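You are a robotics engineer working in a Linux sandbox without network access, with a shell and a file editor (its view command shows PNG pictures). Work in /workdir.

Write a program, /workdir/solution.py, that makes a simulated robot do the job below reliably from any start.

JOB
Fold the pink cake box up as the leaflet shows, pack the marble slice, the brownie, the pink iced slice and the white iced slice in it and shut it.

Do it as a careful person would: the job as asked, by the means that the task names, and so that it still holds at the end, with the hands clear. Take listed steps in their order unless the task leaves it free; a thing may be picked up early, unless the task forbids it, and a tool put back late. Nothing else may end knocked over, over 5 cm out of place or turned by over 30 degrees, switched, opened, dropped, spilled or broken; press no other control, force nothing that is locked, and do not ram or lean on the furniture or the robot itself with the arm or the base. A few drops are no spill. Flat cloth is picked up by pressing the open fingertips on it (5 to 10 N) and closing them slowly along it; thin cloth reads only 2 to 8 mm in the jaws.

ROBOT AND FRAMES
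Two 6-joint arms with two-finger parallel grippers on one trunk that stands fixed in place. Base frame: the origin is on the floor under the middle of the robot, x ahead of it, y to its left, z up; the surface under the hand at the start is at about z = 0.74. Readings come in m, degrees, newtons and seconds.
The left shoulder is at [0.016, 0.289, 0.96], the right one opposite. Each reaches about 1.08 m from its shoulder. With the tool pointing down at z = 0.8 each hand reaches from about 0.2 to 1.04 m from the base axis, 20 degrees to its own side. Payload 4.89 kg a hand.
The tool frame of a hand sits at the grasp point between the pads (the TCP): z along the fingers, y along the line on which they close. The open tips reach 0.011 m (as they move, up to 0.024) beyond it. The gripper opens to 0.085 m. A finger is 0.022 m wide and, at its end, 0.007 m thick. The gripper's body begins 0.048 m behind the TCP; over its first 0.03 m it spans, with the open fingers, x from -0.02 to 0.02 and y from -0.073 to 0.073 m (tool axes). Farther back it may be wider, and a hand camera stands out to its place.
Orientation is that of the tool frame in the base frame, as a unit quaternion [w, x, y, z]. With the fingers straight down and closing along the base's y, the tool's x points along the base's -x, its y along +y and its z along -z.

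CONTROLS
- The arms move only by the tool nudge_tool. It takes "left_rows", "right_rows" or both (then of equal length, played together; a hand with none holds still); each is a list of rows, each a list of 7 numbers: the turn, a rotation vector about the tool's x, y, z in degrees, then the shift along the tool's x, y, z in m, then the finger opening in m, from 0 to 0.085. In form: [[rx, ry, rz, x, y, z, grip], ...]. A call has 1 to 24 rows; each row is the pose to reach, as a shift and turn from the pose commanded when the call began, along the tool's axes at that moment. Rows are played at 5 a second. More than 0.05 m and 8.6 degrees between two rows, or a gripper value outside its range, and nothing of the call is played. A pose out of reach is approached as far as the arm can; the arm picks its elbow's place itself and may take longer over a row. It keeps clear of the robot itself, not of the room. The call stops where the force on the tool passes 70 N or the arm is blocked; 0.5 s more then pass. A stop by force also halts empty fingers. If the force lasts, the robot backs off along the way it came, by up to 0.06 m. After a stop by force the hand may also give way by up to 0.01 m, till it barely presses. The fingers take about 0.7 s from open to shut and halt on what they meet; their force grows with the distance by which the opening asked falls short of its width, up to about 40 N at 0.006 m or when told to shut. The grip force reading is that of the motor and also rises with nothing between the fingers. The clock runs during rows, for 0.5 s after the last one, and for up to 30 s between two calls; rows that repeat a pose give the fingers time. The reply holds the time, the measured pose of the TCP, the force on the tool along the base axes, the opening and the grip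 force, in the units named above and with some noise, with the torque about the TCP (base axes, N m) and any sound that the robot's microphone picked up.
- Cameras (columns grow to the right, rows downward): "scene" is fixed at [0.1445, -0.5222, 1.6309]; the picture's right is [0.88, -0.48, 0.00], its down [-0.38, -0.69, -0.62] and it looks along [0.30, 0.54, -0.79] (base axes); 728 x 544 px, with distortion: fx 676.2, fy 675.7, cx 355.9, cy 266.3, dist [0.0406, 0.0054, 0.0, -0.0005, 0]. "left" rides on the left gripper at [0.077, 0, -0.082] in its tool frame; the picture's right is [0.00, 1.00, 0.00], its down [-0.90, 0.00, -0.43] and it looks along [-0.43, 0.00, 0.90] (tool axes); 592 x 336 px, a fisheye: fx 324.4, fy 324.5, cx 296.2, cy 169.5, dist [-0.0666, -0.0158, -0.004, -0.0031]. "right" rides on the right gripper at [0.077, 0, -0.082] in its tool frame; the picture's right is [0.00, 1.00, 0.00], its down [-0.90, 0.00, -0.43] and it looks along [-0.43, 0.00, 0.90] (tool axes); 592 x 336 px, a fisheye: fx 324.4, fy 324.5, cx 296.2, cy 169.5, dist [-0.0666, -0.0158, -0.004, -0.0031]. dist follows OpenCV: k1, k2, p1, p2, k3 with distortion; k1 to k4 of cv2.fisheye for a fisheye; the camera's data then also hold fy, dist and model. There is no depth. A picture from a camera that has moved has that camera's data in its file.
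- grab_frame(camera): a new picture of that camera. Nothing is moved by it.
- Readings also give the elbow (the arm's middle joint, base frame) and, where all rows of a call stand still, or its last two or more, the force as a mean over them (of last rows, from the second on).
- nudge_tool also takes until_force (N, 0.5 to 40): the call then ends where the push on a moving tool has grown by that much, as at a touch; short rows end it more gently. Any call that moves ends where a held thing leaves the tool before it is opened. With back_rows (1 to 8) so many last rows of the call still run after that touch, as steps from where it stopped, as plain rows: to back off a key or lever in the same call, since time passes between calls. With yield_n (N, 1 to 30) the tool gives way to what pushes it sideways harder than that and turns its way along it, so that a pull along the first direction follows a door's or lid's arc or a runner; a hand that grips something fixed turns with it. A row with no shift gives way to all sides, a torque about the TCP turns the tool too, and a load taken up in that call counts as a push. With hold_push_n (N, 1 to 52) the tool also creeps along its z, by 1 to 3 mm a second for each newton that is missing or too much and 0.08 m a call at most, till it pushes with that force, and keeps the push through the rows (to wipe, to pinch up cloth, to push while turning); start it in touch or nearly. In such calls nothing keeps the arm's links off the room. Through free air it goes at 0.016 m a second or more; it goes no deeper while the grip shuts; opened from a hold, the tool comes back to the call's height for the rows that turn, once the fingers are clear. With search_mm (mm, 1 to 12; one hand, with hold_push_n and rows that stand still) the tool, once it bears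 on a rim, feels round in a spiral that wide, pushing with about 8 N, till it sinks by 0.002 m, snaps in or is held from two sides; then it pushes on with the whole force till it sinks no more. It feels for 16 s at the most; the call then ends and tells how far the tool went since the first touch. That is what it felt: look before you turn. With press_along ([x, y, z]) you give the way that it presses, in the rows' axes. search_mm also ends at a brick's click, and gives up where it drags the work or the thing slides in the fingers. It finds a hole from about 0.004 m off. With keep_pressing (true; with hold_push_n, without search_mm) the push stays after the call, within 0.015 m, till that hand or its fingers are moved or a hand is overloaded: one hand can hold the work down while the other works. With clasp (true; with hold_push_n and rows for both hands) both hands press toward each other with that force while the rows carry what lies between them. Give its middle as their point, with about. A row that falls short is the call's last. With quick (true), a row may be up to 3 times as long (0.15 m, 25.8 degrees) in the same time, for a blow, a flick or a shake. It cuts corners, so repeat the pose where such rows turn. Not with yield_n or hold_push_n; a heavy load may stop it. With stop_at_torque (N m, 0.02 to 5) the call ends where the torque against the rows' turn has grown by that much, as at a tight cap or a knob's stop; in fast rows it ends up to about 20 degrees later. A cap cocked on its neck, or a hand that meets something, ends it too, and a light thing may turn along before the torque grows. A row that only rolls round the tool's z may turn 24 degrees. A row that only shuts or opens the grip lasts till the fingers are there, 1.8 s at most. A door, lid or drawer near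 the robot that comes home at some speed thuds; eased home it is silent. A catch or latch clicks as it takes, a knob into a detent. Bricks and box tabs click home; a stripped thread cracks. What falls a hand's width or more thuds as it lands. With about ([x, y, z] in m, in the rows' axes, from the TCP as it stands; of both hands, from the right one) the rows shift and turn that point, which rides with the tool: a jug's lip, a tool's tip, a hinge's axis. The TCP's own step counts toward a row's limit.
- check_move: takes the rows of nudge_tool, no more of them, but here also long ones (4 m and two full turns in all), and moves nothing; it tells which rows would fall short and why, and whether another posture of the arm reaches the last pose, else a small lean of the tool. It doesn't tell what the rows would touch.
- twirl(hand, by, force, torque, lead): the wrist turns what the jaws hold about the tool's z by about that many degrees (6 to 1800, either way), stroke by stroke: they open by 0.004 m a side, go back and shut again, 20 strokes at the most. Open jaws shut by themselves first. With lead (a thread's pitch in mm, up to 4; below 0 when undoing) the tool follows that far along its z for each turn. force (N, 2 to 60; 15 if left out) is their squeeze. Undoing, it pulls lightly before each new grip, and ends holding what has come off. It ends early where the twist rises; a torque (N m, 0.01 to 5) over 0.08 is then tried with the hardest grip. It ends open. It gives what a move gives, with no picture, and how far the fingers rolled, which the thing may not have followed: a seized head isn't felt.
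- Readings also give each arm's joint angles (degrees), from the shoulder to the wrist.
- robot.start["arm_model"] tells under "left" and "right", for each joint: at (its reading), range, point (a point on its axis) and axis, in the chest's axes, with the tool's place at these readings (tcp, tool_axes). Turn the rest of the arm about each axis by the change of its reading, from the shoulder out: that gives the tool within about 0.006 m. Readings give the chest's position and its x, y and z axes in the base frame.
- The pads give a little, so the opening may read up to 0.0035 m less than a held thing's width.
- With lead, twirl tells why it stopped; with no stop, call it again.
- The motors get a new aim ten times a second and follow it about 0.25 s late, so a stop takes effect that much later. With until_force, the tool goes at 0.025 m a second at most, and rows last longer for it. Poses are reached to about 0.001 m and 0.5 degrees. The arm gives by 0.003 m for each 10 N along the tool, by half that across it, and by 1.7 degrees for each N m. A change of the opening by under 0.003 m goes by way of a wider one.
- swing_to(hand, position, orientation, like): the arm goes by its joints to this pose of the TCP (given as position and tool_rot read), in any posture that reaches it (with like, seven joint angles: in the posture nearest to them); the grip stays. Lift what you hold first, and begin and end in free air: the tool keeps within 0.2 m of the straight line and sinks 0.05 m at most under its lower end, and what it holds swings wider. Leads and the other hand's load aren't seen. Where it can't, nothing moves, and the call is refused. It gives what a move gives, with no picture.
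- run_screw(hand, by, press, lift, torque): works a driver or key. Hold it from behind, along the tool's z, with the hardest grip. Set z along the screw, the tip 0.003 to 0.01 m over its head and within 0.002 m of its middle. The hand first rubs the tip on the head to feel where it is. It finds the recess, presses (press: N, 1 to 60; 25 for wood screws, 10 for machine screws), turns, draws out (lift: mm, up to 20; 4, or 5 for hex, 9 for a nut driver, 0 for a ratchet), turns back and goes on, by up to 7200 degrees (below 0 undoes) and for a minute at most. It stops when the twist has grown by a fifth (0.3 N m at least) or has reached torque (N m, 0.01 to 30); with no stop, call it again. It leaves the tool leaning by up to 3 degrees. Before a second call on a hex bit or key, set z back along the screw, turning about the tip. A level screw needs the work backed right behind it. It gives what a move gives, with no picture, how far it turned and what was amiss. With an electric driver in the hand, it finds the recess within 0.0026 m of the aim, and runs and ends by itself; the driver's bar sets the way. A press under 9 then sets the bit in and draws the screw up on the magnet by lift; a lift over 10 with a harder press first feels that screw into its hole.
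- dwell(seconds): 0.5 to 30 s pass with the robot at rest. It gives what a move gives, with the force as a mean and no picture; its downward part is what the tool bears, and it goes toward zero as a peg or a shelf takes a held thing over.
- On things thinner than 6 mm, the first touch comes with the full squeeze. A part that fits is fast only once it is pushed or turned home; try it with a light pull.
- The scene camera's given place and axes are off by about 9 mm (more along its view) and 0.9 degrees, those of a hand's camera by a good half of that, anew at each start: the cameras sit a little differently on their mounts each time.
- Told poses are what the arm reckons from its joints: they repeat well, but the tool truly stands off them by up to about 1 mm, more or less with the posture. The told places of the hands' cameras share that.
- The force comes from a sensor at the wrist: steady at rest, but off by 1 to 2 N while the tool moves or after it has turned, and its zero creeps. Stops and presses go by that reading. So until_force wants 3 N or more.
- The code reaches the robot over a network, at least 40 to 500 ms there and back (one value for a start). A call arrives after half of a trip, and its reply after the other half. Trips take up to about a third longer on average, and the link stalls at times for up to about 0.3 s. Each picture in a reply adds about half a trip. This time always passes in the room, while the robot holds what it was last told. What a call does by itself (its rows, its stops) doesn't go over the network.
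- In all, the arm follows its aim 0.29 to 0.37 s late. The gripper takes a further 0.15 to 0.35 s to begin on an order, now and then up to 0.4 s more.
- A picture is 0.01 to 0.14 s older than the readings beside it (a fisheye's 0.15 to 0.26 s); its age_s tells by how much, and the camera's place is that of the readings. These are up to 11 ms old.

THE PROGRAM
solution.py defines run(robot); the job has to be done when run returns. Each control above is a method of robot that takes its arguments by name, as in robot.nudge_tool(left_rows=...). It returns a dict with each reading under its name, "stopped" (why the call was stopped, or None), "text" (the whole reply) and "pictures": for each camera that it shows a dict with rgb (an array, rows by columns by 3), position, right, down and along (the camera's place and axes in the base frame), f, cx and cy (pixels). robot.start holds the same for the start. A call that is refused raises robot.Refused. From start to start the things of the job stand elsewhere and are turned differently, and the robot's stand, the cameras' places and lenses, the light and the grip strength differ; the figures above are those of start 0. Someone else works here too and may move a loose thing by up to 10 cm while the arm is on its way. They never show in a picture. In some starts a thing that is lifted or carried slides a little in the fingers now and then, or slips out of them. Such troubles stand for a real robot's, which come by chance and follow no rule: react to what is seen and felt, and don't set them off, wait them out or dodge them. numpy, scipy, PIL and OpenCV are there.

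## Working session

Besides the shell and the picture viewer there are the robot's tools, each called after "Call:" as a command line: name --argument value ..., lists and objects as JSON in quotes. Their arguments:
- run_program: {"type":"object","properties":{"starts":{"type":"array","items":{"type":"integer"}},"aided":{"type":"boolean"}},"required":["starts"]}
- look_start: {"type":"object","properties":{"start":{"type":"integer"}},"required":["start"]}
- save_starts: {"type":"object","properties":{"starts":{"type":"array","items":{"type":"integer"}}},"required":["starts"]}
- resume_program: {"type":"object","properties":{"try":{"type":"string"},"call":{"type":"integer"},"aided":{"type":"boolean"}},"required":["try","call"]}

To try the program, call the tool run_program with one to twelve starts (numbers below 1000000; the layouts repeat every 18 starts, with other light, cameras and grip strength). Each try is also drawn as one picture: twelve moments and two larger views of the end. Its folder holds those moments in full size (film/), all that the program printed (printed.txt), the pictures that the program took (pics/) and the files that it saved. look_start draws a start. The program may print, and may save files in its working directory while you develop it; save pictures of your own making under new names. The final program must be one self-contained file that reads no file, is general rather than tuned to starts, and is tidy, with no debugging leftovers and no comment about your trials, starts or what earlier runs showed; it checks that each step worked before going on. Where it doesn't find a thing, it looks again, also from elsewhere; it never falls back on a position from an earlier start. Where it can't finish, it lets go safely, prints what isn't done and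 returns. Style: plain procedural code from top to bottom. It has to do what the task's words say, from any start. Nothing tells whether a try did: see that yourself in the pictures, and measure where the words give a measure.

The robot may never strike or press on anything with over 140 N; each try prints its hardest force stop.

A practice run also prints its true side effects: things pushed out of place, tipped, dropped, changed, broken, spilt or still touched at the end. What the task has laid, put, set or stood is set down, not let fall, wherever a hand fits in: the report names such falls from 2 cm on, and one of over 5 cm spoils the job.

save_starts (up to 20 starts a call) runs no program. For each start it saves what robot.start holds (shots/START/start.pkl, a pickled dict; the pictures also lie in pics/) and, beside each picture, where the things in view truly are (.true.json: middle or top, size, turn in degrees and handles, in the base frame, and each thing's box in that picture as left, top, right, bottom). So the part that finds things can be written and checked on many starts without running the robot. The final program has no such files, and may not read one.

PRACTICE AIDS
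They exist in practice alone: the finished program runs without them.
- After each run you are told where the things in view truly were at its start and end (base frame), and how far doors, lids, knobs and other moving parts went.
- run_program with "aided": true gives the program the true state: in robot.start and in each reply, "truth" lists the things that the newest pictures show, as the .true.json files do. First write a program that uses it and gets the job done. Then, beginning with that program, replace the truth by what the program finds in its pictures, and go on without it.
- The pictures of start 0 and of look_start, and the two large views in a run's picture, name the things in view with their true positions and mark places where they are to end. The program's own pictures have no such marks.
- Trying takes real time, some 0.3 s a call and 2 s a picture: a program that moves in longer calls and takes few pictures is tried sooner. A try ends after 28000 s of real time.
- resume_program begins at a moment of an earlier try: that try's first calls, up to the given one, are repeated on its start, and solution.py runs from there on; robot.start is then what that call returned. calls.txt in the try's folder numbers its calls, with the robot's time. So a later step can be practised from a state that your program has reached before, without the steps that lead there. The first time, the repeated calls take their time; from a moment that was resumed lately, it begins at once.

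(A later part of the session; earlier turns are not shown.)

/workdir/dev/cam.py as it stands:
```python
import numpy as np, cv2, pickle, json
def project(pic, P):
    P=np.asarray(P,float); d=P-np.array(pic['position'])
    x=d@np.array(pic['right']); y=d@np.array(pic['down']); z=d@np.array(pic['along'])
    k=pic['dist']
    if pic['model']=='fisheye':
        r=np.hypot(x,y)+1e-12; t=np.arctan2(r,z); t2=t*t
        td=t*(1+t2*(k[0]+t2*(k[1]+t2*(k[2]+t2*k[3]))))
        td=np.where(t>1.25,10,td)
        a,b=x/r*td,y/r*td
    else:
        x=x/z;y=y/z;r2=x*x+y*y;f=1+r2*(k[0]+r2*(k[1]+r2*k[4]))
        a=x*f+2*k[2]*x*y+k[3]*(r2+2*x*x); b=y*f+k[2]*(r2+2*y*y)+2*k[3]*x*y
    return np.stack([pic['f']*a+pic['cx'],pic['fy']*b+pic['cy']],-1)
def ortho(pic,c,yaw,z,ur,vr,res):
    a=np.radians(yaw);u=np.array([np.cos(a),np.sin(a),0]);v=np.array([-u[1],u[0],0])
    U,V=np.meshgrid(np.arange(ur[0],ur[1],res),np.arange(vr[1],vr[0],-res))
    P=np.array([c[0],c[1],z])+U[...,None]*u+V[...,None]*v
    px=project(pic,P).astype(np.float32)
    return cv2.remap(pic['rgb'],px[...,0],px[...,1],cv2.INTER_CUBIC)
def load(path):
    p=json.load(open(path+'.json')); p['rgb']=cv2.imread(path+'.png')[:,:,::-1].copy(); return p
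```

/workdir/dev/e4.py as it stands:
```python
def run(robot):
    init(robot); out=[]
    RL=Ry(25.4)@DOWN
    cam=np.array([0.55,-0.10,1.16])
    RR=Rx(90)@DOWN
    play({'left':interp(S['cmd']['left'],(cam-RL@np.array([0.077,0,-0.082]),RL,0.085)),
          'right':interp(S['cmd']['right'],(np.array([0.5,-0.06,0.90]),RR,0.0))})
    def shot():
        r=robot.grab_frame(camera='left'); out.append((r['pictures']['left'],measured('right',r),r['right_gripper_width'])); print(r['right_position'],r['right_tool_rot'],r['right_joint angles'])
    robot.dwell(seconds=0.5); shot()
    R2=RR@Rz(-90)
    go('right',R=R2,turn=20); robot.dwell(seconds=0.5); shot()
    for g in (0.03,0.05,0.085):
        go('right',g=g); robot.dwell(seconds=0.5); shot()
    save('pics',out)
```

Call:
run_program --starts '[0]'

```text
start 0: the program crashed; ended at 6 s after 3 calls; force stops 0; side effects: none; picture: runs/008_start0/film.png
truly, at the start (base frame, m): pink cake box middle [0.409, 0.124, 0.741], turned -104.0 degrees; marble slice middle [0.393, -0.274, 0.755], turned -45.0 degrees; pink cake box inside top [0.41, 0.124, 0.742], turned -104.0 degrees; brownie middle [0.453, -0.333, 0.755], turned -45.0 degrees; pink iced slice middle [0.523, -0.262, 0.755], turned -45.0 degrees; white iced slice middle [0.463, -0.203, 0.755], turned -45.0 degrees; pink cake box lid middle [0.581, 0.08, 0.741], turned to -0.0 degrees (shut 90.0, open 0.0); cake finger tray middle [0.458, -0.268, 0.745], turned -45.0 degrees; pink cake box lid flap middle [0.662, 0.059, 0.741], turned to -0.0 degrees (shut 90.0, open 0.0); pink cake box left lid wing middle [0.612, 0.188, 0.741], turned to 0.0 degrees (shut 90.0, open 0.0); pink cake box back wall middle [0.497, 0.102, 0.741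], turned to -0.0 degrees (shut 90.0, open 0.0); pink cake box right lid wing middle [0.556, -0.029, 0.741], turned to 0.0 degrees (shut 90.0, open 0.0); pink cake box left back ear middle [0.527, 0.22, 0.741], turned to 0.0 degrees (shut 90.0, open 0.0); pink cake box right back ear middle [0.466, -0.016, 0.741], turned to 0.0 degrees (shut 90.0, open 0.0); pink cake box left side middle [0.44, 0.243, 0.741], turned to -0.0 degrees (shut 90.0, open 0.0); box leaflet middle [0.9, 0.09, 0.873], turned -88.0 degrees
truly, at the end (base frame, m): pink cake box middle [0.409, 0.124, 0.741], turned -104.0 degrees; marble slice middle [0.393, -0.274, 0.755], turned -45.0 degrees; pink cake box inside top [0.41, 0.124, 0.742], turned -104.0 degrees; pink iced slice middle [0.523, -0.262, 0.755], turned -45.0 degrees; pink cake box right back ear middle [0.466, -0.016, 0.741], turned to 0.0 degrees (shut 90.0, open 0.0); pink cake box right lid wing middle [0.556, -0.029, 0.741], turned to 0.0 degrees (shut 90.0, open 0.0); pink cake box right side middle [0.379, 0.006, 0.741], turned to 0.0 degrees (shut 90.0, open 0.0); pink cake box lid middle [0.581, 0.08, 0.741], turned to -0.0 degrees (shut 90.0, open 0.0); pink cake box back wall middle [0.497, 0.102, 0.741], turned to -0.0 degrees (shut 90.0, open 0.0); pink cake box lid flap middle [0.662, 0.059, 0.741], turned to -0.0 degrees (shut 90.0, open 0.0); cake finger tray middle [0.458, -0.268, 0.745], turned -45.0 degrees; pink cake box right front ear middle [0.29, 0.029, 0.741], turned to -0.0 degrees (shut 90.0, open 0.0); pink cake box left lid wing middle [0.612, 0.188, 0.741], turned to 0.0 degrees (shut 90.0, open 0.0); pink cake box front wall middle [0.321, 0.147, 0.741], turned to -0.0 degrees (shut 90.0, open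 0.0); pink cake box left back ear middle [0.527, 0.22, 0.741], turned to 0.0 degrees (shut 90.0, open 0.0); pink cake box wall top middle [0.294, 0.154, 0.741], turned to -0.0 degrees (shut 90.0, open 0.0)
truly, parts that move: pink cake box lid turns from 90 (shut) to 0 (open) degrees: -0 at the start, -0 to -0 on the way, -0 at the end; pink cake box lid flap turns from 90 (shut) to 0 (open) degrees: -0 at the start, -0 to -0 on the way, -0 at the end; pink cake box left lid wing turns from 90 (shut) to 0 (open) degrees: 0 at the start, 0 to 0 on the way, 0 at the end; pink cake box back wall turns from 90 (shut) to 0 (open) degrees: -0 at the start, -0 to -0 on the way, -0 at the end; pink cake box right lid wing turns from 90 (shut) to 0 (open) degrees: 0 at the start, 0 to 0 on the way, 0 at the end; pink cake box left back ear turns from 90 (shut) to 0 (open) degrees: 0 at the start, 0 to 0 on the way, 0 at the end; pink cake box right back ear turns from 90 (shut) to 0 (open) degrees: 0 at the start, 0 to 0 on the way, 0 at the end; pink cake box left side turns from 90 (shut) to 0 (open) degrees: -0 at the start, -0 to -0 on the way, -0 at the end
Traceback (most recent call last):
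  File "solution.py", line 55, in run
    robot.dwell(seconds=0.5); shot()
                              ~~~~^^
  File "solution.py", line 54, in shot
    r=robot.grab_frame(camera='left'); out.append((r['pictures']['left'],measured('right',r),r['right_gripper_width'])); print(r['right_position'],r['right_tool_rot'],r['right_joint angles'])
                                                                         ~~~~~~~~^^^^^^^^^^^
  File "solution.py", line 12, in measured
    return np.array(r[hand + '_position'], float), quat_to_mat(r[hand + '_tool_rot'])
                    ~^^^^^^^^^^^^^^^^^^^^
KeyError: 'right_position'
```

```bash
cd /workdir/dev; python3 -c "
from cam import *
import glob
D=sorted(glob.glob('../runs/*'))[-1]
out=pickle.load(open(D+'/pics.pkl','rb'))
ims=[]
for i,(pic,(p,R),g) in enumerate(out):
    ax=R[:,0] if i==0 else R[:,1]
    res=0.0005
    Z,A=np.meshgrid(np.arange(-0.28,0.05,res),np.arange(0.12,-0.12,-res))
    px=project(pic,p+Z[...,None]*R[:,2]+A[...,None]*ax).astype(np.float32)
    im=cv2.remap(pic['rgb'],px[...,0],px[...,1],cv2.INTER_CUBIC)
    im=(255*(im/255.)**0.6).astype(np.uint8)
    for k in range(-28,5,2):
        x=int(round((k*0.01+0.28)/res)); cv2.line(im,(x,0),(x,480),(255,255,0) if k==0 else (120,160,120),1); cv2.putText(im,str(k),(x-8,12),0,0.35,(255,255,0))
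    for k in range(-10,11,2):
        y=int(round((0.12-k*0.01)/res)); cv2.line(im,(0,y),(660,y),(255,255,0) if k==0 else (120,160,120)); cv2.putText(im,str(k),(2,y-2),0,0.35,(255,255,0))
    ims.append(im)
cv2.imwrite('../w/a.png',np.vstack([np.hstack(ims[:2]),np.hstack([ims[2],ims[4]])])[:,:,::-1])
"
```

```text
Traceback (most recent call last):
  File "<string>", line 5, in <module>
    out=pickle.load(open(D+'/pics.pkl','rb'))
                    ~~~~^^^^^^^^^^^^^^^^^^^^
FileNotFoundError: [Errno 2] No such file or directory: '../runs/008_start0/pics.pkl'
```

View /workdir/w/a.png

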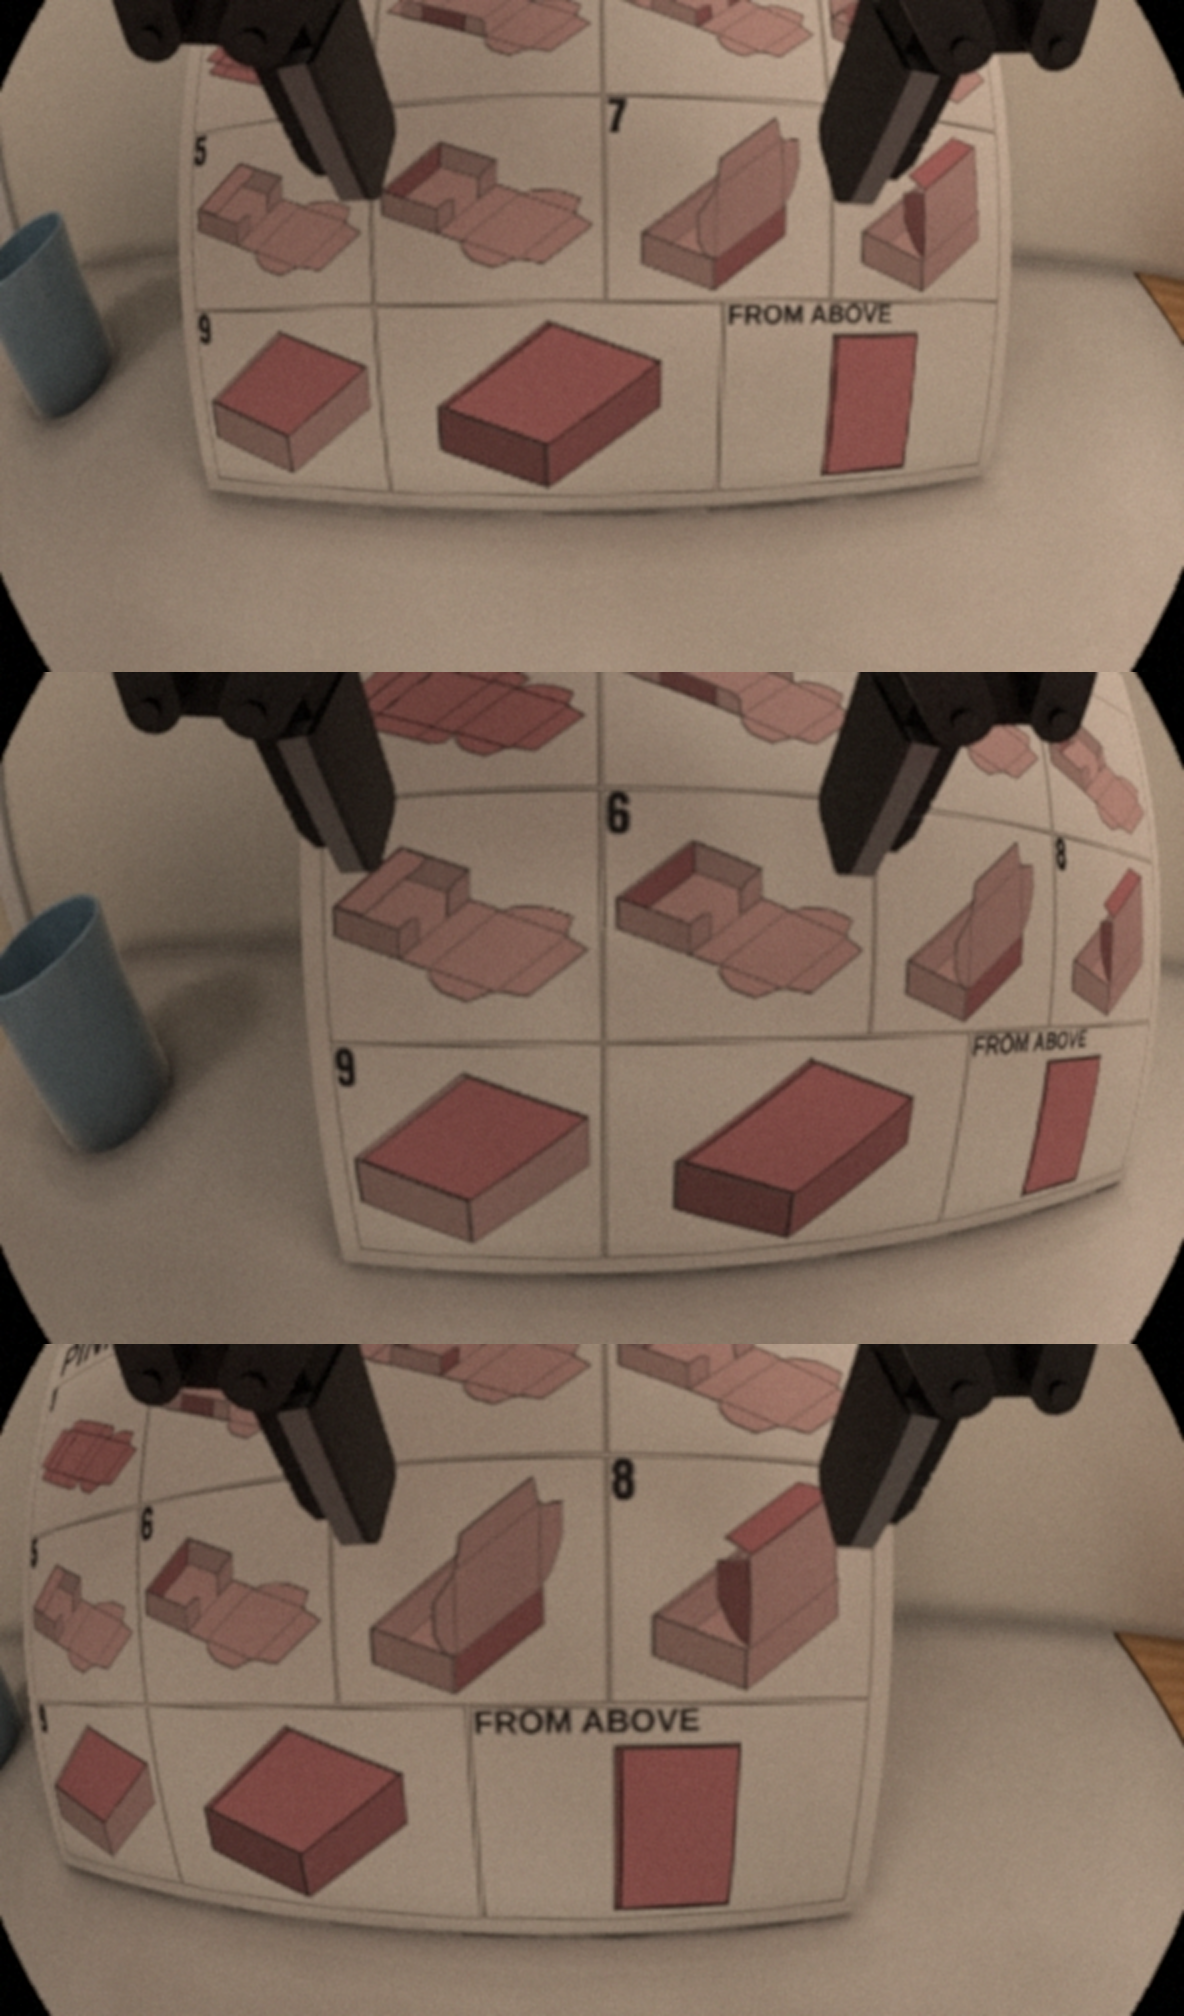

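```bash
cd /workdir/dev; sed -i "s/r=robot.grab_frame(camera='left'); out.append((r\['pictures'\]\['left'\]/r=robot.dwell(seconds=0.5); q=robot.grab_frame(camera='left'); print(list(q.keys())); out.append((q['pictures']['left']/; s/robot.dwell(seconds=0.5); shot()/shot()/" e4.py; cat lib0.py e4.py > ../solution.py
cat > grip_view.py <<'EOF'
from cam import *
import glob
D=sorted(glob.glob('../runs/*'))[-1]
out=pickle.load(open(D+'/pics.pkl','rb'))
ims=[]
for i,(pic,(p,R),g) in enumerate(out):
    ax=R[:,0] if i==0 else R[:,1]
    res=0.0005
    Z,A=np.meshgrid(np.arange(-0.28,0.05,res),np.arange(0.12,-0.12,-res))
    px=project(pic,p+Z[...,None]*R[:,2]+A[...,None]*ax).astype(np.float32)
    im=cv2.remap(pic['rgb'],px[...,0],px[...,1],cv2.INTER_CUBIC)
    im=(255*(im/255.)**0.6).astype(np.uint8)
    for k in range(-28,5,2):
        x=int(round((k*0.01+0.28)/res)); cv2.line(im,(x,0),(x,480),(255,255,0) if k==0 else (120,160,120),1); cv2.putText(im,str(k),(x-8,12),0,0.35,(255,255,0))
    for k in range(-10,11,2):
        y=int(round((0.12-k*0.01)/res)); cv2.line(im,(0,y),(660,y),(255,255,0) if k==0 else (120,160,120)); cv2.putText(im,str(k),(2,y-2),0,0.35,(255,255,0))
    ims.append(im)
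cv2.imwrite('../w/g.png',np.vstack([np.hstack(ims[:2]),np.hstack([ims[2],ims[4]])])[:,:,::-1])
EOF
```

```text
(no output)
```

Call:
run_program --starts '[0]' --aided true

```text
start 0: the program ran to its end; ended at 21 s after 15 calls; force stops 0; side effects: none; picture: runs/009_start0/film.png
truly, at the start (base frame, m): pink cake box middle [0.409, 0.124, 0.741], turned -104.0 degrees; marble slice middle [0.393, -0.274, 0.755], turned -45.0 degrees; pink cake box inside top [0.41, 0.124, 0.742], turned -104.0 degrees; brownie middle [0.453, -0.333, 0.755], turned -45.0 degrees; pink iced slice middle [0.523, -0.262, 0.755], turned -45.0 degrees; white iced slice middle [0.463, -0.203, 0.755], turned -45.0 degrees; pink cake box lid middle [0.581, 0.08, 0.741], turned to -0.0 degrees (shut 90.0, open 0.0); cake finger tray middle [0.458, -0.268, 0.745], turned -45.0 degrees; pink cake box lid flap middle [0.662, 0.059, 0.741], turned to -0.0 degrees (shut 90.0, open 0.0); pink cake box left lid wing middle [0.612, 0.188, 0.741], turned to 0.0 degrees (shut 90.0, open 0.0); pink cake box back wall middle [0.497, 0.102, 0.741], turned to -0.0 degrees (shut 90.0, open 0.0); pink cake box right lid wing middle [0.556, -0.029, 0.741], turned to 0.0 degrees (shut 90.0, open 0.0); pink cake box left back ear middle [0.527, 0.22, 0.741], turned to 0.0 degrees (shut 90.0, open 0.0); pink cake box right back ear middle [0.466, -0.016, 0.741], turned to 0.0 degrees (shut 90.0, open 0.0); pink cake box left side middle [0.44, 0.243, 0.741], turned to -0.0 degrees (shut 90.0, open 0.0); box leaflet middle [0.9, 0.09, 0.873], turned -88.0 degrees
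truly, at the end (base frame, m): pink cake box middle [0.409, 0.124, 0.741], turned -104.0 degrees; marble slice middle [0.393, -0.274, 0.755], turned -45.0 degrees; pink cake box inside top [0.41, 0.124, 0.742], turned -104.0 degrees; pink iced slice middle [0.523, -0.262, 0.755], turned -45.0 degrees; pink cake box right back ear middle [0.466, -0.016, 0.741], turned to 0.0 degrees (shut 90.0, open 0.0); pink cake box right lid wing middle [0.556, -0.029, 0.741], turned to 0.0 degrees (shut 90.0, open 0.0); pink cake box right side middle [0.379, 0.006, 0.741], turned to 0.0 degrees (shut 90.0, open 0.0); pink cake box lid middle [0.581, 0.08, 0.741], turned to -0.0 degrees (shut 90.0, open 0.0); pink cake box back wall middle [0.497, 0.102, 0.741], turned to -0.0 degrees (shut 90.0, open 0.0); pink cake box lid flap middle [0.662, 0.059, 0.741], turned to -0.0 degrees (shut 90.0, open 0.0); cake finger tray middle [0.458, -0.268, 0.745], turned -45.0 degrees; pink cake box right front ear middle [0.29, 0.029, 0.741], turned to -0.0 degrees (shut 90.0, open 0.0); pink cake box left lid wing middle [0.612, 0.188, 0.741], turned to 0.0 degrees (shut 90.0, open 0.0); pink cake box front wall middle [0.321, 0.147, 0.741], turned to -0.0 degrees (shut 90.0, open 0.0); pink cake box left back ear middle [0.527, 0.22, 0.741], turned to 0.0 degrees (shut 90.0, open 0.0); pink cake box wall top middle [0.294, 0.154, 0.741], turned to -0.0 degrees (shut 90.0, open 0.0)
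truly, parts that move: pink cake box lid turns from 90 (shut) to 0 (open) degrees: -0 at the start, -0 to -0 on the way, -0 at the end; pink cake box lid flap turns from 90 (shut) to 0 (open) degrees: -0 at the start, -0 to -0 on the way, -0 at the end; pink cake box left lid wing turns from 90 (shut) to 0 (open) degrees: 0 at the start, 0 to 0 on the way, 0 at the end; pink cake box back wall turns from 90 (shut) to 0 (open) degrees: -0 at the start, -0 to -0 on the way, -0 at the end; pink cake box right lid wing turns from 90 (shut) to 0 (open) degrees: 0 at the start, 0 to 0 on the way, 0 at the end; pink cake box left back ear turns from 90 (shut) to 0 (open) degrees: 0 at the start, 0 to 0 on the way, 0 at the end; pink cake box right back ear turns from 90 (shut) to 0 (open) degrees: 0 at the start, 0 to 0 on the way, 0 at the end; pink cake box left side turns from 90 (shut) to 0 (open) degrees: -0 at the start, -0 to -0 on the way, -0 at the end
['stopped', 'text', 'taken', 'truth', 'pictures']
[0.5005, -0.0659, 0.9016] [0.002, 0.001, 0.716, 0.698] [-2.9, 27.2, 0.0, 123.7, 89.9, 3.1, -61.1]
['stopped', 'text', 'taken', 'truth', 'pictures']
[0.5003, -0.0656, 0.9015] [0.496, -0.504, 0.507, 0.493] [-2.8, 27.3, 0.0, 123.2, 87.4, 2.9, -153.1]
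['stopped', 'text', 'taken', 'truth', 'pictures']
[0.5003, -0.0656, 0.9015] [0.495, -0.505, 0.506, 0.494] [-2.8, 27.3, 0.0, 123.2, 87.4, 2.9, -153.1]
['stopped', 'text', 'taken', 'truth', 'pictures']
[0.5004, -0.0656, 0.9015] [0.495, -0.505, 0.506, 0.494] [-2.8, 27.3, 0.0, 123.2, 87.4, 2.9, -153.1]
['stopped', 'text', 'taken', 'truth', 'pictures']
[0.5004, -0.0656, 0.9015] [0.495, -0.505, 0.506, 0.494] [-2.8, 27.3, 0.0, 123.2, 87.4, 2.9, -153.1]
```

```bash
cd /workdir/dev; python3 grip_view.py
```

```text
(no output)
```

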